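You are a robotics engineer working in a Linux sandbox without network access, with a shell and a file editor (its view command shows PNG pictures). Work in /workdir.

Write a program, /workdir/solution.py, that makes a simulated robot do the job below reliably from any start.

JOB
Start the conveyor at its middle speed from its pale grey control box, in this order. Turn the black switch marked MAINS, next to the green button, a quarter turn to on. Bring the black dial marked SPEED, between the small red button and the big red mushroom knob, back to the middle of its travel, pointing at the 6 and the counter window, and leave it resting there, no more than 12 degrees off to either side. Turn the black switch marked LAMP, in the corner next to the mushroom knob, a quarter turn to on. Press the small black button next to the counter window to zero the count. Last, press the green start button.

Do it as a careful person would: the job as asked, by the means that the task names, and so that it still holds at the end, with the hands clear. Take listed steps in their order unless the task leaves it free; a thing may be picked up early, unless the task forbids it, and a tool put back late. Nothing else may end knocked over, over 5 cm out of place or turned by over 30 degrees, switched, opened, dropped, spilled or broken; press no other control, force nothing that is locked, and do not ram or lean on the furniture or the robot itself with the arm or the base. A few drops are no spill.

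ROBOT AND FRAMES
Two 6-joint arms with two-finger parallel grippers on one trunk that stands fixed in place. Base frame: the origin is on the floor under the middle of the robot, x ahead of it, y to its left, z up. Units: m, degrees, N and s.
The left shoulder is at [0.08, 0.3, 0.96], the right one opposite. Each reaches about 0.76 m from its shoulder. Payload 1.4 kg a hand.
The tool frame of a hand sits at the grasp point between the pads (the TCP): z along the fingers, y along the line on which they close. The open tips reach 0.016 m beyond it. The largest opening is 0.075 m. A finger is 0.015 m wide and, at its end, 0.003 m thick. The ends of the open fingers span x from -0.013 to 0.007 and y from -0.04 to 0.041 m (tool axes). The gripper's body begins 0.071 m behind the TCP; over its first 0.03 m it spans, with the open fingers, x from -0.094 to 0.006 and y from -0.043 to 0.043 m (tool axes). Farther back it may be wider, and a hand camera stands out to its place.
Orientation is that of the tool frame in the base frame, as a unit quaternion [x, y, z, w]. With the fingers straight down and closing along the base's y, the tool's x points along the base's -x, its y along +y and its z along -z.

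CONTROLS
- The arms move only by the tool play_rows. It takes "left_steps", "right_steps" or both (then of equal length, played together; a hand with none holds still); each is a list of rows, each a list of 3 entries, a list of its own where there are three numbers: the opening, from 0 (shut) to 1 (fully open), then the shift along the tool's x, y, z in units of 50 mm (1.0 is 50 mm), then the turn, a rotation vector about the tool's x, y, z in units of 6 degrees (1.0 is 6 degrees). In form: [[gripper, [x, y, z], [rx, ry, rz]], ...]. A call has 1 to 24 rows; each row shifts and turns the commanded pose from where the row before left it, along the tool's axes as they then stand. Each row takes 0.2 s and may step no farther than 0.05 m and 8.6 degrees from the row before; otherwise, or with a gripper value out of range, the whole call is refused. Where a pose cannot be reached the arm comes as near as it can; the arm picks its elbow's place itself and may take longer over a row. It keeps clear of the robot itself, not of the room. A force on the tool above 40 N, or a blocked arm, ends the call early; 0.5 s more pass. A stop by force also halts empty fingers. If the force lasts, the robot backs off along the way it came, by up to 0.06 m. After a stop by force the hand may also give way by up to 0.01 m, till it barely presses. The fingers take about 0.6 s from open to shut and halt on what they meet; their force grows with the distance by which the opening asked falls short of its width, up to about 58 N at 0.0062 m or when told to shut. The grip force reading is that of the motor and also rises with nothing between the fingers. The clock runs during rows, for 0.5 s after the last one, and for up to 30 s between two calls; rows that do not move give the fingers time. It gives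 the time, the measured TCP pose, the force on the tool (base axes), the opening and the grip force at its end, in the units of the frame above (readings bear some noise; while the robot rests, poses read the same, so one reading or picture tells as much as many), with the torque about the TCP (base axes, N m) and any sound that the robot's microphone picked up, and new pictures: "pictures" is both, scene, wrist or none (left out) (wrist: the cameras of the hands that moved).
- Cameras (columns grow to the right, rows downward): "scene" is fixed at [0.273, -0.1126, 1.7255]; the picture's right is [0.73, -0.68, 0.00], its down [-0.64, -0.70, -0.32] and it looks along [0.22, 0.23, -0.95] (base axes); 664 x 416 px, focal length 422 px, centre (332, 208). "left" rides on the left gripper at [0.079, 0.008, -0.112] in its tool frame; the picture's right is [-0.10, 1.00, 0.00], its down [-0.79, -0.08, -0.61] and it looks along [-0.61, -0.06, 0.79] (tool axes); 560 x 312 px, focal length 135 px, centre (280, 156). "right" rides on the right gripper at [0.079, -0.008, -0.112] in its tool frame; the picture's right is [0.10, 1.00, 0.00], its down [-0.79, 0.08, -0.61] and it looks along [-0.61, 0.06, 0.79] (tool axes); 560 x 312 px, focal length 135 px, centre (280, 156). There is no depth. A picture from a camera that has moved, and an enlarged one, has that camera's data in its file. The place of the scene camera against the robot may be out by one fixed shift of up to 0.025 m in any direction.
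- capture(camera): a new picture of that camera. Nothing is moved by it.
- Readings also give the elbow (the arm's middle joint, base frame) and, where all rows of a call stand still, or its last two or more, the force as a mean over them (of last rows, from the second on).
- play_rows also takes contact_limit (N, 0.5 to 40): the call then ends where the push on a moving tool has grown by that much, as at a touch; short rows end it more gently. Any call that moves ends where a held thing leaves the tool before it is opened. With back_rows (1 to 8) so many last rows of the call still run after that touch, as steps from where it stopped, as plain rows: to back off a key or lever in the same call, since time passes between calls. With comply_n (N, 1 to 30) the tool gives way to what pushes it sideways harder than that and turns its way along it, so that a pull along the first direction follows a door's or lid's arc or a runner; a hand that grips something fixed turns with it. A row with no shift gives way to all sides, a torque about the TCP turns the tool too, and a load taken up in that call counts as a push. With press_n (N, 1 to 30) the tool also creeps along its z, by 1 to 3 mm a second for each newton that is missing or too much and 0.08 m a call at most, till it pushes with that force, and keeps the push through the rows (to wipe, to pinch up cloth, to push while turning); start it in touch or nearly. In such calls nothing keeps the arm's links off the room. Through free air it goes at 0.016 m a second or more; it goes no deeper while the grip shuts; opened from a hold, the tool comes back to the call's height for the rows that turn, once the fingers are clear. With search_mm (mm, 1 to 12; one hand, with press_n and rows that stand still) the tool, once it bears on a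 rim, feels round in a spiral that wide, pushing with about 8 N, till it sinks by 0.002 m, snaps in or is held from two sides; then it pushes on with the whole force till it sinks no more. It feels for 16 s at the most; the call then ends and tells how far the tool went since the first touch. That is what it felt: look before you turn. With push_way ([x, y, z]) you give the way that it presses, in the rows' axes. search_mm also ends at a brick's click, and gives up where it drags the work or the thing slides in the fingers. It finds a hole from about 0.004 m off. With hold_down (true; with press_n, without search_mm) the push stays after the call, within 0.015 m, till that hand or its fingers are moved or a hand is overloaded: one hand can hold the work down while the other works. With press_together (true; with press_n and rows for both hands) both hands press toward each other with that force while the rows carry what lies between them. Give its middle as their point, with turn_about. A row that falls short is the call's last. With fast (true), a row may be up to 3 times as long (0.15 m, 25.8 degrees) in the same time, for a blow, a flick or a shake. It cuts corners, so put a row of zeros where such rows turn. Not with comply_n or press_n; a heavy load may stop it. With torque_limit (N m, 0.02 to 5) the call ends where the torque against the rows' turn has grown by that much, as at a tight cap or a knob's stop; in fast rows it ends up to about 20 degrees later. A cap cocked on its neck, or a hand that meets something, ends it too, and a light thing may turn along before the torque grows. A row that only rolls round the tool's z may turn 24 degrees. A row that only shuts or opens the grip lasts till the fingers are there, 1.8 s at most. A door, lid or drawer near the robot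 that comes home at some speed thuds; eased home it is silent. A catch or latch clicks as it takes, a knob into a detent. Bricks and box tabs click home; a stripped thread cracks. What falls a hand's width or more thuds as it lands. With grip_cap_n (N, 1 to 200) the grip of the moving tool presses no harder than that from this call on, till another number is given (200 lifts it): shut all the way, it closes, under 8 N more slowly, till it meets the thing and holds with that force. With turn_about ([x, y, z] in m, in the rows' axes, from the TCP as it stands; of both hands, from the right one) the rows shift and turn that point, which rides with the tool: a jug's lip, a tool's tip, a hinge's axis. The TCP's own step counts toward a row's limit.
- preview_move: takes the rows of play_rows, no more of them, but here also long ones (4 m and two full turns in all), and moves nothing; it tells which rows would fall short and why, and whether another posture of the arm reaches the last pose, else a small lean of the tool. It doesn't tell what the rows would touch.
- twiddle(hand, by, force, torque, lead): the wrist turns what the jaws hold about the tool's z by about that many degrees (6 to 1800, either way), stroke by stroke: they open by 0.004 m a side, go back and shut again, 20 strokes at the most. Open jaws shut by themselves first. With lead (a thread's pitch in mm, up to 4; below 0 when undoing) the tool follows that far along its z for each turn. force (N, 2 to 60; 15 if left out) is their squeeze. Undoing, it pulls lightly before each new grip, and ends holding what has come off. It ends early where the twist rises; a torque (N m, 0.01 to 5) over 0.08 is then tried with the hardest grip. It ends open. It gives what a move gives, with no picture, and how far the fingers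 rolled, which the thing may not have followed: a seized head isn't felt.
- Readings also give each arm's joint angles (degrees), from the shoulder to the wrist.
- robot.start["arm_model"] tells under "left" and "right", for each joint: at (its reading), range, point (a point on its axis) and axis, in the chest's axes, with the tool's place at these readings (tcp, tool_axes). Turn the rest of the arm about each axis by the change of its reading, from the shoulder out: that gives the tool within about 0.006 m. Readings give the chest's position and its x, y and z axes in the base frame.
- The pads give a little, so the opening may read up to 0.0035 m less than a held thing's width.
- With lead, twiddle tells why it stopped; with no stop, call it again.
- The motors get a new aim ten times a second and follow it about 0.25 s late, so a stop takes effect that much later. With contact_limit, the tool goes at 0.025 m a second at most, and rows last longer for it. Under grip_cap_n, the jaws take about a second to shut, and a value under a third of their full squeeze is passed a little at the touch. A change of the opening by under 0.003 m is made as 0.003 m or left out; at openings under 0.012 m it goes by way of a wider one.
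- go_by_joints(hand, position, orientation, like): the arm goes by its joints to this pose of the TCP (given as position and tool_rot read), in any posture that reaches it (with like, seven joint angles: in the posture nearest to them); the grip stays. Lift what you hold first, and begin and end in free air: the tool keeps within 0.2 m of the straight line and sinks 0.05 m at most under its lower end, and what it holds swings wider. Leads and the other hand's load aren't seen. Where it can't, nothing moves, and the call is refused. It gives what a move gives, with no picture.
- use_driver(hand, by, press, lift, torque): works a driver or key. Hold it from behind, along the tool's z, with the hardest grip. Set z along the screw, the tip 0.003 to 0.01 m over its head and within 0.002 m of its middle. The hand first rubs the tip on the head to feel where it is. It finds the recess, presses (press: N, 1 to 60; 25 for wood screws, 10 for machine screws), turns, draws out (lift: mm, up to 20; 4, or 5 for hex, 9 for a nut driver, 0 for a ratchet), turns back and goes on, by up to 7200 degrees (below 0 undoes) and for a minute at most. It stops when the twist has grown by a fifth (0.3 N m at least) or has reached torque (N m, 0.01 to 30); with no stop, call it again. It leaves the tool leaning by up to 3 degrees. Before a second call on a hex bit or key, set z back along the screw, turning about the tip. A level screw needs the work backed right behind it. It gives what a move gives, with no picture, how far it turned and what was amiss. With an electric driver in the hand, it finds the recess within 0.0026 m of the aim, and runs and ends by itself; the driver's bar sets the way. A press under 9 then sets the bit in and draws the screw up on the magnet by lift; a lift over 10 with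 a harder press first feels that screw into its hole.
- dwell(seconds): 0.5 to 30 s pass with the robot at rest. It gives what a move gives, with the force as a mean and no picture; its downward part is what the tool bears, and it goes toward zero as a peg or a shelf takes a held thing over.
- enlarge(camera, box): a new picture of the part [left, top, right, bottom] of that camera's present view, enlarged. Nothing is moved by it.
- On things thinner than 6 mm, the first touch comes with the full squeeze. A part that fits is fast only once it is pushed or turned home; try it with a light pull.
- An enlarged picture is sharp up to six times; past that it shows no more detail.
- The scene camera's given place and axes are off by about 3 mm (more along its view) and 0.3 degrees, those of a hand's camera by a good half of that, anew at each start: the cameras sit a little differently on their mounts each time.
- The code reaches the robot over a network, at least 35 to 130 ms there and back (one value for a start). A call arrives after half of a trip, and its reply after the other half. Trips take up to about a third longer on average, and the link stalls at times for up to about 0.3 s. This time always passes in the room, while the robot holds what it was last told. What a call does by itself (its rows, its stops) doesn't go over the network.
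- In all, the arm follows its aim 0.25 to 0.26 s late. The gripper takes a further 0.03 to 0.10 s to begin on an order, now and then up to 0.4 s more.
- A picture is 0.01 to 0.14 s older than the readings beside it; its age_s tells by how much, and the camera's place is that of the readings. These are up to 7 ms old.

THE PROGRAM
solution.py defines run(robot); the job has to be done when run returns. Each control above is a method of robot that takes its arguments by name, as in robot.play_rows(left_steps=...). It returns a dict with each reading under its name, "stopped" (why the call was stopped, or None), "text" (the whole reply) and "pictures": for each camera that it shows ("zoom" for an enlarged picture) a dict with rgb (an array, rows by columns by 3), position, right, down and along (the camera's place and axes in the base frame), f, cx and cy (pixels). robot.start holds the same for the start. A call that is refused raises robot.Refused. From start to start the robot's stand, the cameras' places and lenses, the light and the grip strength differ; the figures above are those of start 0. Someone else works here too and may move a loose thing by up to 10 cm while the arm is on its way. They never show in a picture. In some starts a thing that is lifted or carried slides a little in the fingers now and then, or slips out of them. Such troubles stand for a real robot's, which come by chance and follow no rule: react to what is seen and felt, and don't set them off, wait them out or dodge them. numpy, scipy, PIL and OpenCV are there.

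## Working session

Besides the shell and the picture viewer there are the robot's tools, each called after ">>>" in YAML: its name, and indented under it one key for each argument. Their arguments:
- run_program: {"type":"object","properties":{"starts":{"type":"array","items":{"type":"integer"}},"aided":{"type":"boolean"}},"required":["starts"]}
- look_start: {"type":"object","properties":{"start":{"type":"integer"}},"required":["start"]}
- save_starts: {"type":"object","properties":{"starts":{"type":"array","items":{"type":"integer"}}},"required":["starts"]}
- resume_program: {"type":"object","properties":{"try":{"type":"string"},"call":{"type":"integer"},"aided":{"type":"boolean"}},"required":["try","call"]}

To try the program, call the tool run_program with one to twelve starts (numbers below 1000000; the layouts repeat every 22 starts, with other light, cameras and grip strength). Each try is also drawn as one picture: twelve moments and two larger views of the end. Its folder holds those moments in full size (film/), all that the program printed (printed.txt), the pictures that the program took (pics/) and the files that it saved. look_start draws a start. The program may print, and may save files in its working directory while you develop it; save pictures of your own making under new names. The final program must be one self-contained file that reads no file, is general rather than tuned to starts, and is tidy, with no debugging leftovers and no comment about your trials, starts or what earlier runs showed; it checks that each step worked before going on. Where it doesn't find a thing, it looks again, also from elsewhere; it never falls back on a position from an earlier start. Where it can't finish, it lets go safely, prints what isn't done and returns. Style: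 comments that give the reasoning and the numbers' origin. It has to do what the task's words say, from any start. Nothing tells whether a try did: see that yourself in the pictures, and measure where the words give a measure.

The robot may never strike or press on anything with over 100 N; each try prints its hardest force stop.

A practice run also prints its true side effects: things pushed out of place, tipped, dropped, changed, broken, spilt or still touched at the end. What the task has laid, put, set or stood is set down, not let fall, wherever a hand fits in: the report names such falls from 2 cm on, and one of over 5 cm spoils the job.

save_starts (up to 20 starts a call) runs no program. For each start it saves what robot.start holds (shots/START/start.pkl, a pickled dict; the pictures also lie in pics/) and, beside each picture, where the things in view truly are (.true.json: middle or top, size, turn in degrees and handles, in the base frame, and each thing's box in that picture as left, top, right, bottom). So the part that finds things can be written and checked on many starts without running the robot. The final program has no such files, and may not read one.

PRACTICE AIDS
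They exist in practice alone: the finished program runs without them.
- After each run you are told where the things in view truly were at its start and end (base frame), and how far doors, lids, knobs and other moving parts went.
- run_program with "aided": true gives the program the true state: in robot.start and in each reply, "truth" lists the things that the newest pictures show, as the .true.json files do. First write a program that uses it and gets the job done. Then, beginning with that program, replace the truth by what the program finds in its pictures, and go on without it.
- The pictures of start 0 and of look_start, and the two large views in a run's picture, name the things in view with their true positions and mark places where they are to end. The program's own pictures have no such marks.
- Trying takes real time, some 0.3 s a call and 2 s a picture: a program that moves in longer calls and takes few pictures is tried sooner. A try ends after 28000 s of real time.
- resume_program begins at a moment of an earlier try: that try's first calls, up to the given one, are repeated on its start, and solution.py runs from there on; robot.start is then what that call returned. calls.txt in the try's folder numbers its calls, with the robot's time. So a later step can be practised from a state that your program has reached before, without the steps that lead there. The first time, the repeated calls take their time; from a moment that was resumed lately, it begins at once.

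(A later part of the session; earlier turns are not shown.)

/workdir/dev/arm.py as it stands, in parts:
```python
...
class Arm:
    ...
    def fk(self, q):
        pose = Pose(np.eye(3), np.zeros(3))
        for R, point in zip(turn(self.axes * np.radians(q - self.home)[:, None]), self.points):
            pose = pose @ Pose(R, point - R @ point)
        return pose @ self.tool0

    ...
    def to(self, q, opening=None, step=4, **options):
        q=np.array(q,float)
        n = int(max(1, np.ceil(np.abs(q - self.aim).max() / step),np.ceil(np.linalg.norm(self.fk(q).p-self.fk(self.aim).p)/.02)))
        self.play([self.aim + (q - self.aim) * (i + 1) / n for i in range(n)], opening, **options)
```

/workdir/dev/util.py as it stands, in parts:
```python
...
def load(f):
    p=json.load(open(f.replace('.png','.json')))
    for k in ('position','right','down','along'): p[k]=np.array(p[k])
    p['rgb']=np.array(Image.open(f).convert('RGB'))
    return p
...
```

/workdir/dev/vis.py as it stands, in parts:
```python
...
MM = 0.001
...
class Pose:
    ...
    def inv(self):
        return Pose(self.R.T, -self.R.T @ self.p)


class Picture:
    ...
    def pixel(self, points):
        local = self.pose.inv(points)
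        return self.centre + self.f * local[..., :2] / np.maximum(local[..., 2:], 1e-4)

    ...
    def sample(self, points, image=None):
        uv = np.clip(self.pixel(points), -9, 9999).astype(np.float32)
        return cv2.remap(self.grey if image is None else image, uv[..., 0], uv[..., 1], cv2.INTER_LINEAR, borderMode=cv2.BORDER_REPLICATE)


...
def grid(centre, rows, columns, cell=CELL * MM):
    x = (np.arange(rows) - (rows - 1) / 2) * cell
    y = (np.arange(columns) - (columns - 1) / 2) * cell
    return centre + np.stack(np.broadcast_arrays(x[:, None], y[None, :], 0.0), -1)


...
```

>>> run_program:
  starts: [1,3,4,5]
  aided: true

```text
start 1: the program crashed; ended at 27 s after 15 calls; force stops 0; side effects: none; picture: runs/005_start1/film.png
truly, at the start (base frame, m): mains switch middle [0.562, -0.027, 0.805], turned to 0.0 degrees (shut 0.0, open 90.0); speed dial middle [0.562, 0.135, 0.805], turned to 90.0 degrees (shut -110.0, open 110.0); lamp switch middle [0.496, 0.215, 0.805], turned to 0.0 degrees (shut 0.0, open 90.0); zero button middle [0.499, 0.171, 0.8], slid to -0.0 (shut 0.0, open 0.004); start button middle [0.562, 0.033, 0.8], slid to -0.0 (shut 0.0, open 0.004); emergency stop knob middle [0.564, 0.201, 0.819], slid to 0.0 (shut 0.0, open 0.008); baseless vacuum jug middle [0.578, -0.428, 0.841], turned 150.0 degrees; based vacuum jug middle [0.621, -0.204, 0.841], turned 165.0 degrees; jug base middle [0.645, -0.21, 0.96], turned 165.0 degrees; jug lid middle [0.597, -0.439, 0.729], turned to 0.0 degrees (shut 0.0, open 70.0); stop button middle [0.562, 0.081, 0.8], slid to -0.0 (shut 0.0, open 0.004); jug lid middle [0.642, -0.209, 0.729], turned to 0.0 degrees (shut 0.0, open 70.0)
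truly, at the end (base frame, m): mains switch middle [0.562, -0.027, 0.805], turned to 0.0 degrees (shut 0.0, open 90.0); speed dial middle [0.562, 0.135, 0.805], turned to 90.0 degrees (shut -110.0, open 110.0); lamp switch middle [0.496, 0.215, 0.805], turned to 0.0 degrees (shut 0.0, open 90.0); zero button middle [0.499, 0.171, 0.8], slid to -0.0 (shut 0.0, open 0.004); start button middle [0.562, 0.033, 0.8], slid to -0.0 (shut 0.0, open 0.004); baseless vacuum jug middle [0.578, -0.428, 0.841], turned 150.0 degrees; based vacuum jug middle [0.621, -0.204, 0.841], turned 165.0 degrees; jug base middle [0.645, -0.21, 0.96], turned 165.0 degrees; jug lid middle [0.597, -0.439, 0.729], turned to 0.0 degrees (shut 0.0, open 70.0); jug lid middle [0.642, -0.209, 0.729], turned to 0.0 degrees (shut 0.0, open 70.0); stop button middle [0.562, 0.081, 0.8], slid to -0.0 (shut 0.0, open 0.004); emergency stop knob middle [0.564, 0.201, 0.819], slid to 0.0 (shut 0.0, open 0.008)
truly, parts that move: mains switch turns from 0 (shut) to 90 (open) degrees: 0 at the start, 0 to 0 on the way, 0 at the end; speed dial turns from -110 (shut) to 110 (open) degrees: 90 at the start, 90 to 90 on the way, 90 at the end; lamp switch turns from 0 (shut) to 90 (open) degrees: 0 at the start, 0 to 0 on the way, 0 at the end; zero button slides from 0 (shut) to 4 (open) mm: -0 at the start, -0 to -0 on the way, -0 at the end; start button slides from 0 (shut) to 4 (open) mm: -0 at the start, -0 to -0 on the way, -0 at the end; emergency stop knob slides from 0 (shut) to 8 (open) mm: 0 at the start, 0 to 0 on the way, 0 at the end; jug lid turns from 0 (shut) to 70 (open) degrees: 0 at the start, 0 to 0 on the way, 0 at the end; stop button slides from 0 (shut) to 4 (open) mm: -0 at the start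, -0 to -0 on the way, -0 at the end
q0 aim-q [ 0.1  0.6 -0.4 -0.6  0.1  0. ] fk-read [-0.22 -0.37 -0.06] None []
+3 aim-q [ 0.2  1.  -0.4  0.8  0.2  0.3] fk-read [-0.16 -0.18 -0.56] None []
-3 aim-q [-0.1 -1.3  0.1 -0.7 -0.3 -0.4] fk-read [-0.28  0.14 -0.59] None []
+3 aim-q [ 0.2  1.1 -0.2  0.9  0.1  0.4] fk-read [ 0.01 -0.13 -0.14] None []
-3 aim-q [-0.2 -1.  -0.4 -0.3 -0.2 -0.1] fk-read [-0.48 -0.35 -0.98] None []
slow+ aim-q [ 0.1  1.2 -0.2  0.8  0.3  0.2] fk-read [-0.14 -0.03  0.34] None []
slow- aim-q [-0.4 -0.8 -0.7  0.  -0.4 -0.3] fk-read [ 0.01 -0.27  0.2 ] None []
inc aim-q [-0.2 -0.5 -0.4  0.2 -0.3 -0.1] fk-read [-0.04  0.03 -0.29] None []
inc aim-q [ 0.  -0.  -0.7  0.7  0.   0.2] fk-read [-0.34  0.2  -0.01] None []
inc aim-q [ 0.1  0.1  0.3 -0.  -0.  -0. ] fk-read [ 0.24 -0.06 -0.18] None []
inc aim-q [ 0.2  0.5 -0.3  0.6  0.3  0.3] fk-read [-0.21 -0.31 -0.18] None []
inc aim-q [ 0.   0.8 -0.   0.5 -0.1  0.1] fk-read [ 0.01 -0.05  0.32] None []
Traceback (most recent call last):
  File "solution.py", line 237, in run
    r=robot.enlarge(camera='scene',box=[int(u-55),int(v-35),int(u+55),int(v+35)])
Refused: 423 is not a number from 0 to 416

start 3: the program ran to its end; ended at 18 s after 12 calls; force stops 0; side effects: none; picture: runs/005_start3/film.png
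truly, at the start (base frame, m): mains switch middle [0.612, 0.023, 0.805], turned to 0.0 degrees (shut 0.0, open 90.0); speed dial middle [0.612, 0.185, 0.805], turned to 90.0 degrees (shut -110.0, open 110.0); lamp switch middle [0.546, 0.265, 0.805], turned to 0.0 degrees (shut 0.0, open 90.0); zero button middle [0.549, 0.221, 0.8], slid to -0.0 (shut 0.0, open 0.004); start button middle [0.612, 0.083, 0.8], slid to -0.0 (shut 0.0, open 0.004); emergency stop knob middle [0.613, 0.251, 0.819], slid to 0.0 (shut 0.0, open 0.008); baseless vacuum jug middle [0.628, -0.378, 0.841], turned 150.0 degrees; stop button middle [0.612, 0.131, 0.8], slid to -0.0 (shut 0.0, open 0.004); jug lid middle [0.647, -0.389, 0.729], turned to 0.0 degrees (shut 0.0, open 70.0); based vacuum jug middle [0.671, -0.154, 0.841], turned 165.0 degrees; jug base middle [0.695, -0.16, 0.96], turned 165.0 degrees; jug lid middle [0.692, -0.159, 0.729], turned to 0.0 degrees (shut 0.0, open 70.0)
truly, at the end (base frame, m): mains switch middle [0.612, 0.023, 0.805], turned to 0.0 degrees (shut 0.0, open 90.0); speed dial middle [0.612, 0.185, 0.805], turned to 90.0 degrees (shut -110.0, open 110.0); lamp switch middle [0.546, 0.265, 0.805], turned to 0.0 degrees (shut 0.0, open 90.0); zero button middle [0.549, 0.221, 0.8], slid to -0.0 (shut 0.0, open 0.004); start button middle [0.612, 0.083, 0.8], slid to -0.0 (shut 0.0, open 0.004); stop button middle [0.612, 0.131, 0.8], slid to -0.0 (shut 0.0, open 0.004); emergency stop knob middle [0.613, 0.251, 0.819], slid to 0.0 (shut 0.0, open 0.008); baseless vacuum jug middle [0.628, -0.378, 0.841], turned 150.0 degrees; jug lid middle [0.647, -0.389, 0.729], turned to 0.0 degrees (shut 0.0, open 70.0); jug base middle [0.695, -0.16, 0.96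], turned 165.0 degrees; based vacuum jug middle [0.671, -0.154, 0.841], turned 165.0 degrees; jug lid middle [0.692, -0.159, 0.729], turned to 0.0 degrees (shut 0.0, open 70.0); socket wrench middle [0.95, -0.06, 0.756], turned 170.0 degrees
truly, parts that move: mains switch turns from 0 (shut) to 90 (open) degrees: 0 at the start, 0 to 0 on the way, 0 at the end; speed dial turns from -110 (shut) to 110 (open) degrees: 90 at the start, 90 to 90 on the way, 90 at the end; lamp switch turns from 0 (shut) to 90 (open) degrees: 0 at the start, 0 to 0 on the way, 0 at the end; zero button slides from 0 (shut) to 4 (open) mm: -0 at the start, -0 to -0 on the way, -0 at the end; start button slides from 0 (shut) to 4 (open) mm: -0 at the start, -0 to -0 on the way, -0 at the end; emergency stop knob slides from 0 (shut) to 8 (open) mm: 0 at the start, 0 to 0 on the way, 0 at the end; stop button slides from 0 (shut) to 4 (open) mm: -0 at the start, -0 to -0 on the way, -0 at the end; jug lid turns from 0 (shut) to 70 (open) degrees: 0 at the start, 0 to 0 on the way, 0 at the end
q0 aim-q [ 0.2  1.6 -2.2  0.8  0.1  0. ] fk-read [0.3  0.22 0.66] None []
+3 aim-q [ 0.1  1.1 -0.2  0.6  0.   0.3] fk-read [0.08 0.43 0.11] None []
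-3 aim-q [ 0.  -0.7 -0.6  0.  -0.1 -0.3] fk-read [-0.1  -0.45  0.68] None []
+3 aim-q [0.1 0.6 0.  0.2 0.1 0.2] fk-read [ 0.27 -0.1   0.11] None []
-3 aim-q [-0.2 -1.5  0.8 -1.  -0.4 -0.3] fk-read [0.15 0.3  0.44] None []
slow+ aim-q [ 0.1  1.  -0.4  0.3  0.2  0.2] fk-read [-0.12 -0.25  0.14] None []
slow- aim-q [-0.2  0.  -1.5  0.1 -0.5 -0.3] fk-read [0.43 0.27 0.78] None []
inc aim-q [-0.1  0.3 -1.2  0.2 -0.2  0. ] fk-read [-0.08 -0.11 -0.27] None []
inc aim-q [ 0.1  0.6 -1.2  0.7  0.1  0.3] fk-read [ 0.29  0.27 -0.06] None []
inc aim-q [ 0.   0.9 -0.8  0.1 -0.1  0.2] fk-read [ 0.17 -0.23  0.28] None []
inc aim-q [ 0.1  1.1 -0.7  0.3  0.2  0.5] fk-read [ 0.11 -0.13 -0.44] None []
inc aim-q [ 0.2  1.2 -0.4  0.5  0.1  0.4] fk-read [ 0.43 -0.03  0.29] None []

start 4: the program ran to its end; ended at 19 s after 12 calls; force stops 0; side effects: none; picture: runs/005_start4/film.png
truly, at the start (base frame, m): mains switch middle [0.562, -0.027, 0.805], turned to 0.0 degrees (shut 0.0, open 90.0); speed dial middle [0.562, 0.135, 0.805], turned to 90.0 degrees (shut -110.0, open 110.0); lamp switch middle [0.496, 0.215, 0.805], turned to 0.0 degrees (shut 0.0, open 90.0); zero button middle [0.499, 0.171, 0.8], slid to -0.0 (shut 0.0, open 0.004); start button middle [0.562, 0.033, 0.8], slid to -0.0 (shut 0.0, open 0.004); emergency stop knob middle [0.564, 0.201, 0.819], slid to 0.0 (shut 0.0, open 0.008); baseless vacuum jug middle [0.578, -0.428, 0.841], turned 150.0 degrees; based vacuum jug middle [0.621, -0.204, 0.841], turned 165.0 degrees; jug base middle [0.645, -0.21, 0.96], turned 165.0 degrees; jug lid middle [0.597, -0.439, 0.729], turned to 0.0 degrees (shut 0.0, open 70.0); stop button middle [0.562, 0.081, 0.8], slid to -0.0 (shut 0.0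, open 0.004); jug lid middle [0.642, -0.209, 0.729], turned to 0.0 degrees (shut 0.0, open 70.0)
truly, at the end (base frame, m): mains switch middle [0.562, -0.027, 0.805], turned to 0.0 degrees (shut 0.0, open 90.0); speed dial middle [0.562, 0.135, 0.805], turned to 90.0 degrees (shut -110.0, open 110.0); lamp switch middle [0.496, 0.215, 0.805], turned to 0.0 degrees (shut 0.0, open 90.0); zero button middle [0.499, 0.171, 0.8], slid to -0.0 (shut 0.0, open 0.004); start button middle [0.562, 0.033, 0.8], slid to -0.0 (shut 0.0, open 0.004); emergency stop knob middle [0.564, 0.201, 0.819], slid to 0.0 (shut 0.0, open 0.008); stop button middle [0.562, 0.081, 0.8], slid to -0.0 (shut 0.0, open 0.004); baseless vacuum jug middle [0.578, -0.428, 0.841], turned 150.0 degrees; based vacuum jug middle [0.621, -0.204, 0.841], turned 165.0 degrees; jug base middle [0.645, -0.21, 0.96], turned 165.0 degrees; jug lid middle [0.597, -0.439, 0.729], turned to 0.0 degrees (shut 0.0, open 70.0); jug lid middle [0.642, -0.209, 0.729], turned to 0.0 degrees (shut 0.0, open 70.0); socket wrench middle [0.9, -0.11, 0.756], turned 170.0 degrees
truly, parts that move: mains switch turns from 0 (shut) to 90 (open) degrees: 0 at the start, 0 to 0 on the way, 0 at the end; speed dial turns from -110 (shut) to 110 (open) degrees: 90 at the start, 90 to 90 on the way, 90 at the end; lamp switch turns from 0 (shut) to 90 (open) degrees: 0 at the start, 0 to 0 on the way, 0 at the end; zero button slides from 0 (shut) to 4 (open) mm: -0 at the start, -0 to -0 on the way, -0 at the end; start button slides from 0 (shut) to 4 (open) mm: -0 at the start, -0 to -0 on the way, -0 at the end; emergency stop knob slides from 0 (shut) to 8 (open) mm: 0 at the start, 0 to 0 on the way, 0 at the end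; jug lid turns from 0 (shut) to 70 (open) degrees: 0 at the start, 0 to 0 on the way, 0 at the end; stop button slides from 0 (shut) to 4 (open) mm: -0 at the start, -0 to -0 on the way, -0 at the end
q0 aim-q [ 0.2  1.  -1.1 -0.2  0.   0.1] fk-read [-0.24  0.29  0.36] None []
+3 aim-q [0.1 0.6 0.5 0.1 0.2 0.3] fk-read [0.1  0.49 0.53] None []
-3 aim-q [-0.3 -1.2 -0.2 -0.6 -0.5 -0.3] fk-read [-0.03  0.25 -0.59] None []
+3 aim-q [ 0.2  0.9 -0.3  0.5  0.3  0.1] fk-read [ 0.38 -0.25  0.34] None []
-3 aim-q [-0.1 -1.1  0.3 -0.8 -0.4 -0.2] fk-read [0.08 0.42 0.38] None []
slow+ aim-q [0.2 0.8 0.2 0.1 0.6 0.4] fk-read [-0.24 -0.18 -0.18] None []
slow- aim-q [-0.4 -1.3  0.2 -0.8 -0.7 -0.4] fk-read [-0.08 -0.32 -0.06] None []
inc aim-q [-0.1 -0.9  0.4 -0.4 -0.1 -0.1] fk-read [-0.07 -0.07 -0.02] None []
inc aim-q [ 0.  -0.6  0.5 -0.2  0.1  0.1] fk-read [-0.17  0.11  0.08] None []
inc aim-q [ 0.2 -0.3  0.6 -0.1  0.2 -0.2] fk-read [0.1  0.34 0.31] None []
inc aim-q [ 0.1 -0.1  0.4 -0.   0.2  0.2] fk-read [ 0.01 -0.2  -0.01] None []
inc aim-q [0.2 0.3 0.3 0.1 0.4 0.3] fk-read [-0.18  0.16 -0.3 ] None []

start 5: the program ran to its end; ended at 20 s after 12 calls; force stops 0; side effects: none; picture: runs/005_start5/film.png
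truly, at the start (base frame, m): mains switch middle [0.612, -0.027, 0.805], turned to 0.0 degrees (shut 0.0, open 90.0); speed dial middle [0.612, 0.135, 0.805], turned to 90.0 degrees (shut -110.0, open 110.0); lamp switch middle [0.546, 0.215, 0.805], turned to 0.0 degrees (shut 0.0, open 90.0); zero button middle [0.549, 0.171, 0.8], slid to -0.0 (shut 0.0, open 0.004); start button middle [0.612, 0.033, 0.8], slid to -0.0 (shut 0.0, open 0.004); emergency stop knob middle [0.614, 0.201, 0.819], slid to 0.0 (shut 0.0, open 0.008); baseless vacuum jug middle [0.628, -0.428, 0.841], turned 150.0 degrees; based vacuum jug middle [0.671, -0.204, 0.841], turned 165.0 degrees; stop button middle [0.612, 0.081, 0.8], slid to -0.0 (shut 0.0, open 0.004); jug base middle [0.695, -0.21, 0.96], turned 165.0 degrees; jug lid middle [0.647, -0.439, 0.729], turned to 0.0 degrees (shut 0.0, open 70.0); jug lid middle [0.692, -0.209, 0.729], turned to 0.0 degrees (shut 0.0, open 70.0)
truly, at the end (base frame, m): mains switch middle [0.612, -0.027, 0.805], turned to 0.0 degrees (shut 0.0, open 90.0); speed dial middle [0.612, 0.135, 0.805], turned to 90.0 degrees (shut -110.0, open 110.0); lamp switch middle [0.546, 0.215, 0.805], turned to 0.0 degrees (shut 0.0, open 90.0); zero button middle [0.549, 0.171, 0.8], slid to -0.0 (shut 0.0, open 0.004); start button middle [0.612, 0.033, 0.8], slid to -0.0 (shut 0.0, open 0.004); emergency stop knob middle [0.614, 0.201, 0.819], slid to 0.0 (shut 0.0, open 0.008); stop button middle [0.612, 0.081, 0.8], slid to -0.0 (shut 0.0, open 0.004); baseless vacuum jug middle [0.628, -0.428, 0.841], turned 150.0 degrees; based vacuum jug middle [0.671, -0.204, 0.841], turned 165.0 degrees; jug base middle [0.695, -0.21, 0.96], turned 165.0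 degrees; jug lid middle [0.647, -0.439, 0.729], turned to 0.0 degrees (shut 0.0, open 70.0); jug lid middle [0.692, -0.209, 0.729], turned to 0.0 degrees (shut 0.0, open 70.0); socket wrench middle [0.95, -0.11, 0.756], turned 170.0 degrees
truly, parts that move: mains switch turns from 0 (shut) to 90 (open) degrees: 0 at the start, 0 to 0 on the way, 0 at the end; speed dial turns from -110 (shut) to 110 (open) degrees: 90 at the start, 90 to 90 on the way, 90 at the end; lamp switch turns from 0 (shut) to 90 (open) degrees: 0 at the start, 0 to 0 on the way, 0 at the end; zero button slides from 0 (shut) to 4 (open) mm: -0 at the start, -0 to -0 on the way, -0 at the end; start button slides from 0 (shut) to 4 (open) mm: -0 at the start, -0 to -0 on the way, -0 at the end; emergency stop knob slides from 0 (shut) to 8 (open) mm: 0 at the start, 0 to 0 on the way, 0 at the end; stop button slides from 0 (shut) to 4 (open) mm: -0 at the start, -0 to -0 on the way, -0 at the end; jug lid turns from 0 (shut) to 70 (open) degrees: 0 at the start, 0 to 0 on the way, 0 at the end
q0 aim-q [ 0.2  0.3  0.6 -0.7  0.2 -0.1] fk-read [0.02 0.27 0.  ] None []
+3 aim-q [0.1 0.9 0.  0.  0.1 0. ] fk-read [ 0.11  0.32 -0.54] None []
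-3 aim-q [-0.2 -1.   0.1 -0.6 -0.3 -0.4] fk-read [0.14 0.16 0.51] None []
+3 aim-q [0.2 0.4 0.7 0.  0.4 0.3] fk-read [-0.46 -0.   -0.76] None []
-3 aim-q [-0.2 -1.2  0.4 -0.8 -0.2 -0.4] fk-read [ 0.3   0.33 -0.2 ] None []
slow+ aim-q [ 0.3  1.2 -0.3  0.4  0.3  0.2] fk-read [-0.16 -0.06  0.04] None []
slow- aim-q [-0.3 -0.7 -0.6 -0.2 -0.2 -0.4] fk-read [-0.08 -0.03 -0.  ] None []
inc aim-q [-0.1 -0.4 -0.3  0.1 -0.1 -0.2] fk-read [-0.   -0.3  -0.02] None []
inc aim-q [ 0.1 -0.1 -0.3  0.3  0.2  0.1] fk-read [ 0.32  0.59 -0.22] None []
inc aim-q [ 0.2  0.2 -0.4  0.5  0.1 -0. ] fk-read [-0.2   0.23  0.24] None []
inc aim-q [ 0.1  0.5 -0.2  0.6  0.1  0.3] fk-read [-0.11 -0.23  0.08] None []
inc aim-q [ 0.1  0.7 -0.4  0.1  0.2  0.1] fk-read [ 0.15 -0.43  0.51] None []
```

```bash
cd /workdir; cat > dev/exp.py <<'E'

def run(robot):
    np.set_printoptions(precision=2,suppress=True,linewidth=200)
    A=Arm(robot)
    def show(tag):
        print(tag,'aim-q',A.aim-A.q,'q',A.q,'tip err',(A.tool([0,0,.016])-A.fk(A.aim)([0,0,.016]))*1000)
    q0=np.array([15,50,52,35,90,0.])
    A.to(q0); show('q0')
    for j in (1,2,3):
        for s in (3,-3,3,0):
            A.to(q0+s*np.eye(6)[j]); show(f'J{j+1}{s:+d}')
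    for j,s in ((1,.5),(1,-.5),(2,.5),(2,-.5)):
        for i in range(6): A.to(A.aim+s*np.eye(6)[j]); show(f'J{j+1} inc {s}')
    A.to([30,35,75,-20,90,-90],0)
    robot.dwell(seconds=1)
    p=Picture(robot.start['pictures']['scene']); u,v=p.pixel(A.tool([0,0,-.02]))
    r=robot.enlarge(camera='scene',box=[int(u-80),int(v-50),int(u+80),int(v+50)])
    pickle.dump((A.tool.R,A.tool.p,r),open('log.pkl','wb'))
E
cat dev/vis.py dev/arm.py dev/exp.py > solution.py
```

```text
(no output)
```

>>> run_program:
  starts: [1]
  aided: true

```text
start 1: the program crashed; ended at 44 s after 40 calls; force stops 0; side effects: none; picture: runs/006_start1/film.png
truly, at the start (base frame, m): mains switch middle [0.562, -0.027, 0.805], turned to 0.0 degrees (shut 0.0, open 90.0); speed dial middle [0.562, 0.135, 0.805], turned to 90.0 degrees (shut -110.0, open 110.0); lamp switch middle [0.496, 0.215, 0.805], turned to 0.0 degrees (shut 0.0, open 90.0); zero button middle [0.499, 0.171, 0.8], slid to -0.0 (shut 0.0, open 0.004); start button middle [0.562, 0.033, 0.8], slid to -0.0 (shut 0.0, open 0.004); emergency stop knob middle [0.564, 0.201, 0.819], slid to 0.0 (shut 0.0, open 0.008); baseless vacuum jug middle [0.578, -0.428, 0.841], turned 150.0 degrees; based vacuum jug middle [0.621, -0.204, 0.841], turned 165.0 degrees; jug base middle [0.645, -0.21, 0.96], turned 165.0 degrees; jug lid middle [0.597, -0.439, 0.729], turned to 0.0 degrees (shut 0.0, open 70.0); stop button middle [0.562, 0.081, 0.8], slid to -0.0 (shut 0.0, open 0.004); jug lid middle [0.642, -0.209, 0.729], turned to 0.0 degrees (shut 0.0, open 70.0)
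truly, at the end (base frame, m): mains switch middle [0.562, -0.027, 0.805], turned to 0.0 degrees (shut 0.0, open 90.0); speed dial middle [0.562, 0.135, 0.805], turned to 90.0 degrees (shut -110.0, open 110.0); lamp switch middle [0.496, 0.215, 0.805], turned to 0.0 degrees (shut 0.0, open 90.0); zero button middle [0.499, 0.171, 0.8], slid to -0.0 (shut 0.0, open 0.004); start button middle [0.562, 0.033, 0.8], slid to -0.0 (shut 0.0, open 0.004); baseless vacuum jug middle [0.578, -0.428, 0.841], turned 150.0 degrees; based vacuum jug middle [0.621, -0.204, 0.841], turned 165.0 degrees; jug base middle [0.645, -0.21, 0.96], turned 165.0 degrees; jug lid middle [0.597, -0.439, 0.729], turned to 0.0 degrees (shut 0.0, open 70.0); jug lid middle [0.642, -0.209, 0.729], turned to 0.0 degrees (shut 0.0, open 70.0); stop button middle [0.562, 0.081, 0.8], slid to -0.0 (shut 0.0, open 0.004); emergency stop knob middle [0.564, 0.201, 0.819], slid to 0.0 (shut 0.0, open 0.008)
truly, parts that move: mains switch turns from 0 (shut) to 90 (open) degrees: 0 at the start, 0 to 0 on the way, 0 at the end; speed dial turns from -110 (shut) to 110 (open) degrees: 90 at the start, 90 to 90 on the way, 90 at the end; lamp switch turns from 0 (shut) to 90 (open) degrees: 0 at the start, 0 to 0 on the way, 0 at the end; zero button slides from 0 (shut) to 4 (open) mm: -0 at the start, -0 to -0 on the way, -0 at the end; start button slides from 0 (shut) to 4 (open) mm: -0 at the start, -0 to -0 on the way, -0 at the end; emergency stop knob slides from 0 (shut) to 8 (open) mm: 0 at the start, 0 to 0 on the way, 0 at the end; jug lid turns from 0 (shut) to 70 (open) degrees: 0 at the start, 0 to 0 on the way, 0 at the end; stop button slides from 0 (shut) to 4 (open) mm: -0 at the start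, -0 to -0 on the way, -0 at the end
0.3  0.2 -0.3  0.   0.1] q [14.9 52.3 51.8 35.3 90.  -0.1] tip err [ 0.12  1.24 -1.78]
J2 inc -0.5 aim-q [ 0.  -0.9  0.7 -0.7  0.   0.1] q [15.  52.4 51.3 35.7 90.  -0.1] tip err [-0.48  0.13 -5.57]
J2 inc -0.5 aim-q [ 0.1 -1.3  0.7 -0.6  0.2  0. ] q [14.9 52.3 51.3 35.6 89.8  0. ] tip err [ -0.2    1.06 -10.15]
J2 inc -0.5 aim-q [ 0.1 -1.5  0.5 -0.3  0.1  0. ] q [14.9 52.  51.5 35.3 89.9  0. ] tip err [ -0.43   0.52 -12.39]
J2 inc -0.5 aim-q [ 0.1 -1.7  0.6 -0.4  0.1  0. ] q [14.9 51.7 51.4 35.4 89.9  0. ] tip err [ -0.11   0.61 -13.93]
J3 inc 0.5 aim-q [ 0.  -0.9  0.2  0.   0.   0. ] q [15.  50.9 52.3 35.  90.   0. ] tip err [ 0.32  0.24 -7.85]
J3 inc 0.5 aim-q [ 0.1 -1.   0.5 -0.2  0.   0.1] q [14.9 51.  52.5 35.2 90.  -0.1] tip err [ 0.44  0.61 -7.92]
J3 inc 0.5 aim-q [ 0.  -0.6 -0.3  0.4  0.   0.1] q [15.  50.6 53.8 34.6 90.  -0.1] tip err [-0.5   0.53 -7.99]
J3 inc 0.5 aim-q [ 0.1 -0.7 -0.2  0.5  0.   0.1] q [14.9 50.7 54.2 34.5 90.  -0.1] tip err [ 0.48  0.97 -7.29]
J3 inc 0.5 aim-q [ 0.1 -0.6  0.2  0.2  0.   0.1] q [14.9 50.6 54.3 34.8 90.  -0.1] tip err [ 1.21  0.73 -4.56]
J3 inc 0.5 aim-q [ 0.1 -0.6  0.   0.2  0.   0.1] q [14.9 50.6 55.  34.8 90.  -0.1] tip err [ 0.29  1.07 -5.84]
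J3 inc -0.5 aim-q [ 0.  -0.5 -0.4  0.1 -0.1  0.1] q [15.  50.5 54.9 34.9 90.1 -0.1] tip err [-1.48  1.1  -7.55]
J3 inc -0.5 aim-q [ 0.  -0.6 -0.3 -0.1  0.   0. ] q [15.  50.6 54.3 35.1 90.   0. ] tip err [-2.04  0.75 -8.58]
J3 inc -0.5 aim-q [ 0.  -0.5 -0.7  0.3  0.   0. ] q [15.  50.5 54.2 34.7 90.   0. ] tip err [-1.77  0.74 -9.35]
J3 inc -0.5 aim-q [ 0.  -0.6 -1.   0.4  0.   0. ] q [15.  50.6 54.  34.6 90.   0. ] tip err [ -2.55   0.48 -11.09]
J3 inc -0.5 aim-q [ 0.1 -0.7 -0.9  0.2  0.   0. ] q [14.9 50.7 53.4 34.8 90.   0. ] tip err [ -2.4    1.57 -12.06]
J3 inc -0.5 aim-q [ 0.  -0.7 -0.8  0.2  0.   0. ] q [15.  50.7 52.8 34.8 90.   0. ] tip err [ -2.69   0.74 -12.11]
Traceback (most recent call last):
  File "solution.py", line 238, in run
    r=robot.enlarge(camera='scene',box=[int(u-80),int(v-50),int(u+80),int(v+50)])
Refused: 479 is not a number from 0 to 416
```

```bash
cd /workdir; head -24 runs/006_start1/printed.txt; sed -n 1,40p runs/006_start1/calls.txt | tail -5
```

```text
q0 aim-q [ 0.1  0.6 -0.4 -0.6  0.1  0. ] q [14.9 49.4 52.4 35.6 89.9  0. ] tip err [-2.81  1.97  2.06]
J2+3 aim-q [ 0.   0.9 -0.3 -0.3  0.   0. ] q [15.  52.1 52.3 35.3 90.   0. ] tip err [-1.27  1.04  6.61]
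J2-3 aim-q [ 0.1 -1.1  0.2 -0.1  0.   0.1] q [14.9 48.1 51.8 35.1 90.  -0.1] tip err [  0.45   0.81 -10.37]
J2+3 aim-q [ 0.1  0.7  0.1 -0.2  0.2  0. ] q [14.9 52.3 51.9 35.2 89.8  0. ] tip err [0.7  0.4  7.58]
J2+0 aim-q [ 0.1 -1.3 -0.3  0.   0.1  0.1] q [14.9 51.3 52.3 35.  89.9 -0.1] tip err [ -1.75   0.94 -15.07]
J3+3 aim-q [ 0.  -0.4  0.   0.3 -0.1  0.1] q [15.  50.4 55.  34.7 90.1 -0.1] tip err [ 1.29  0.38 -2.86]
J3-3 aim-q [ 0.1 -1.   0.1 -0.2 -0.1  0. ] q [14.9 51.  48.9 35.2 90.1  0. ] tip err [ -0.62   1.09 -10.03]
J3+3 aim-q [0.1 0.  0.  0.6 0.  0. ] q [14.9 50.  55.  34.4 90.   0. ] tip err [2.3  0.35 1.04]
J3+0 aim-q [ 0.1 -0.4 -0.3 -0.1  0.   0. ] q [14.9 50.4 52.3 35.1 90.   0. ] tip err [-1.3   2.14 -6.64]
J4+3 aim-q [ 0.  -0.2 -0.5  0.9  0.   0.1] q [15.  50.2 52.5 37.1 90.  -0.1] tip err [ 1.6   0.2  -3.21]
J4-3 aim-q [ 0.2 -0.5  1.1 -1.4  0.   0. ] q [14.8 50.5 50.9 33.4 90.   0. ] tip err [-0.68  2.05 -0.87]
J4+3 aim-q [ 0.1 -0.3  0.7  0.   0.1  0.1] q [14.9 50.3 51.3 38.  89.9 -0.1] tip err [2.73 0.39 1.31]
J4+0 aim-q [ 0.1 -0.3  0.5 -0.8  0.   0. ] q [14.9 50.3 51.5 35.8 90.   0. ] tip err [-0.63  1.1  -1.17]
J2 inc 0.5 aim-q [ 0.1  0.1  0.5 -0.6  0.   0. ] q [14.9 50.4 51.5 35.6 90.   0. ] tip err [-0.17  1.4   3.24]
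J2 inc 0.5 aim-q [ 0.1  0.7 -0.2  0.   0.1  0. ] q [14.9 50.3 52.2 35.  89.9  0. ] tip err [0.03 1.09 5.65]
J2 inc 0.5 aim-q [ 0.1  0.8 -0.2 -0.1  0.   0. ] q [14.9 50.7 52.2 35.1 90.   0. ] tip err [0.1  0.67 6.98]
J2 inc 0.5 aim-q [ 0.1  1.  -0.2  0.   0.   0. ] q [14.9 51.  52.2 35.  90.   0. ] tip err [0.65 0.89 9.53]
J2 inc 0.5 aim-q [ 0.2  0.9 -0.2  0.1  0.   0. ] q [14.8 51.6 52.2 34.9 90.   0. ] tip err [1.06 2.19 7.8 ]
J2 inc 0.5 aim-q [ 0.   0.7  0.2 -0.1  0.   0.1] q [15.  52.3 51.8 35.1 90.  -0.1] tip err [1.36 0.32 8.72]
J2 inc -0.5 aim-q [ 0.1  0.2  0.2 -0.2  0.1  0.1] q [14.9 52.3 51.8 35.2 89.9 -0.1] tip err [0.75 1.   3.41]
J2 inc -0.5 aim-q [ 0.1 -0.3  0.2 -0.3  0.   0.1] q [14.9 52.3 51.8 35.3 90.  -0.1] tip err [ 0.12  1.24 -1.78]
J2 inc -0.5 aim-q [ 0.  -0.9  0.7 -0.7  0.   0.1] q [15.  52.4 51.3 35.7 90.  -0.1] tip err [-0.48  0.13 -5.57]
J2 inc -0.5 aim-q [ 0.1 -1.3  0.7 -0.6  0.2  0. ] q [14.9 52.3 51.3 35.6 89.8  0. ] tip err [ -0.2    1.06 -10.15]
J2 inc -0.5 aim-q [ 0.1 -1.5  0.5 -0.3  0.1  0. ] q [14.9 52.  51.5 35.3 89.9  0. ] tip err [ -0.43   0.52 -12.39]
35 35.4 s play_rows
36 36.2 s play_rows
37 37.0 s play_rows
38 42.3 s play_rows
39 43.9 s dwell
```

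```bash
cd /workdir; cat > dev/exp.py <<'E'

def run(robot):
    np.set_printoptions(precision=2,suppress=True,linewidth=200)
    A=Arm(robot); L=[]
    A.to([25,35,75,-20,90,-90],0)
    robot.dwell(seconds=1)
    p=Picture(robot.start['pictures']['scene']); u,v=p.pixel(A.tool([0,0,-.02]))
    r=robot.enlarge(camera='scene',box=[int(u-55),int(v-35),int(u+55),int(v+35)]); L.append((A.tool.R,A.tool.p,A.width,r))
    A.to([25,35,75,-20,90,0],0.35);A.to(A.aim)
    u,v=p.pixel(A.tool([0,0,-.02]))
    r=robot.enlarge(camera='scene',box=[int(u-55),int(v-35),int(u+55),int(v+35)]); L.append((A.tool.R,A.tool.p,A.width,r))
    A.to([15,50,52,55,90,0])
    for o in (1,.6,.35,0):
        A.to(A.aim,o)
        r=robot.enlarge(camera='left',box=[230,118,330,174]); L.append((A.tool.R,A.tool.p,A.width,r))
    pickle.dump(L,open('log.pkl','wb'))
E
cat dev/vis.py dev/arm.py dev/exp.py > solution.py
```

```text
(no output)
```

>>> run_program:
  starts: [7]

```text
start 7: the program ran to its end; ended at 22 s after 15 calls; force stops 0; side effects: none; picture: runs/007_start7/film.png
truly, at the start (base frame, m): mains switch middle [0.562, -0.027, 0.805], turned to 0.0 degrees (shut 0.0, open 90.0); speed dial middle [0.562, 0.135, 0.805], turned to 90.0 degrees (shut -110.0, open 110.0); lamp switch middle [0.496, 0.215, 0.805], turned to 0.0 degrees (shut 0.0, open 90.0); zero button middle [0.499, 0.171, 0.8], slid to -0.0 (shut 0.0, open 0.004); start button middle [0.562, 0.033, 0.8], slid to -0.0 (shut 0.0, open 0.004); emergency stop knob middle [0.564, 0.201, 0.819], slid to 0.0 (shut 0.0, open 0.008); baseless vacuum jug middle [0.578, -0.428, 0.841], turned 150.0 degrees; based vacuum jug middle [0.621, -0.204, 0.841], turned 165.0 degrees; jug base middle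 [0.645, -0.21, 0.96], turned 165.0 degrees; stop button middle [0.562, 0.081, 0.8], slid to -0.0 (shut 0.0, open 0.004); jug lid middle [0.597, -0.439, 0.729], turned to 0.0 degrees (shut 0.0, open 70.0); jug lid middle [0.642, -0.209, 0.729], turned to 0.0 degrees (shut 0.0, open 70.0)
truly, at the end (base frame, m): mains switch middle [0.562, -0.027, 0.805], turned to 0.0 degrees (shut 0.0, open 90.0); speed dial middle [0.562, 0.135, 0.805], turned to 90.0 degrees (shut -110.0, open 110.0); lamp switch middle [0.496, 0.215, 0.805], turned to 0.0 degrees (shut 0.0, open 90.0); zero button middle [0.499, 0.171, 0.8], slid to -0.0 (shut 0.0, open 0.004); start button middle [0.562, 0.033, 0.8], slid to -0.0 (shut 0.0, open 0.004); emergency stop knob middle [0.564, 0.201, 0.819], slid to 0.0 (shut 0.0, open 0.008); stop button middle [0.562, 0.081, 0.8], slid to -0.0 (shut 0.0, open 0.004); baseless vacuum jug middle [0.578, -0.428, 0.841], turned 150.0 degrees; based vacuum jug middle [0.621, -0.204, 0.841], turned 165.0 degrees; jug base middle [0.645, -0.21, 0.96], turned 165.0 degrees; jug lid middle [0.597, -0.439, 0.729], turned to 0.0 degrees (shut 0.0, open 70.0); jug lid middle [0.642, -0.209, 0.729], turned to 0.0 degrees (shut 0.0, open 70.0)
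truly, parts that move: mains switch turns from 0 (shut) to 90 (open) degrees: 0 at the start, 0 to 0 on the way, 0 at the end; speed dial turns from -110 (shut) to 110 (open) degrees: 90 at the start, 90 to 90 on the way, 90 at the end; lamp switch turns from 0 (shut) to 90 (open) degrees: 0 at the start, 0 to 0 on the way, 0 at the end; zero button slides from 0 (shut) to 4 (open) mm: -0 at the start, -0 to -0 on the way, -0 at the end; start button slides from 0 (shut) to 4 (open) mm: -0 at the start, -0 to -0 on the way, -0 at the end; emergency stop knob slides from 0 (shut) to 8 (open) mm: 0 at the start, 0 to 0 on the way, 0 at the end; stop button slides from 0 (shut) to 4 (open) mm: -0 at the start, -0 to -0 on the way, -0 at the end; jug lid turns from 0 (shut) to 70 (open) degrees: 0 at the start, 0 to 0 on the way, 0 at the end
```

```bash
cd /workdir; cat > dev/t3.py <<'E'
import sys,pickle,time; sys.path.insert(0,'dev')
from vis import *
L=pickle.load(open('runs/007_start7/log.pkl','rb'))
ims=[]
for k,(R,p,w,r) in enumerate(L):
    T=Pose(R,p); pic=Picture(r['pictures']['zoom']); im=(255*(pic.rgb/255)**.6).astype(np.uint8)
    print(w,(T.inv@pic.pose).p,pic.f)
    if k==0:
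        G=grid(np.array([-20,-20,0])*MM,416,664,.2*MM)[...,[0,2,1]]
        im=pic.sample(T(G),im)
        for i in range(0,416,50): im[(i+8)%416,::4]=255
        for i in range(0,664,50): im[::4,(i+32)%664]=255
        cv2.circle(im,(432,308),3,(255,0,0),-1)
    else:
        for s in (-1,1):
            for X,c in (([0,s*w/2,0],(255,0,0)),([0,s*w/2,.016],(0,100,255))):
                cv2.circle(im,tuple(pic.pixel(T(X)).round().astype(int).tolist()),2,c,-1)
    o=np.zeros((416,664,3),np.uint8); o[:im.shape[0],:im.shape[1]]=im; ims.append(o)
Image.fromarray(np.vstack([np.hstack(ims[i:i+2]) for i in (0,2,4)])).save('view/a.png')
E
python3 dev/t3.py
```

```text
0.0 [-0.32770981  0.56595213 -0.21180915] 2416.9
0.0261 [-0.61262811 -0.27533955 -0.20441292] 2416.9
0.0748 [ 0.07830512  0.00749485 -0.11260526] 752.7
0.0447 [ 0.07819271  0.00742441 -0.11255624] 752.7
0.0267 [ 0.07815264  0.0074246  -0.11264786] 752.7
0.0 [ 0.07824106  0.00739851 -0.11268659] 752.7
```

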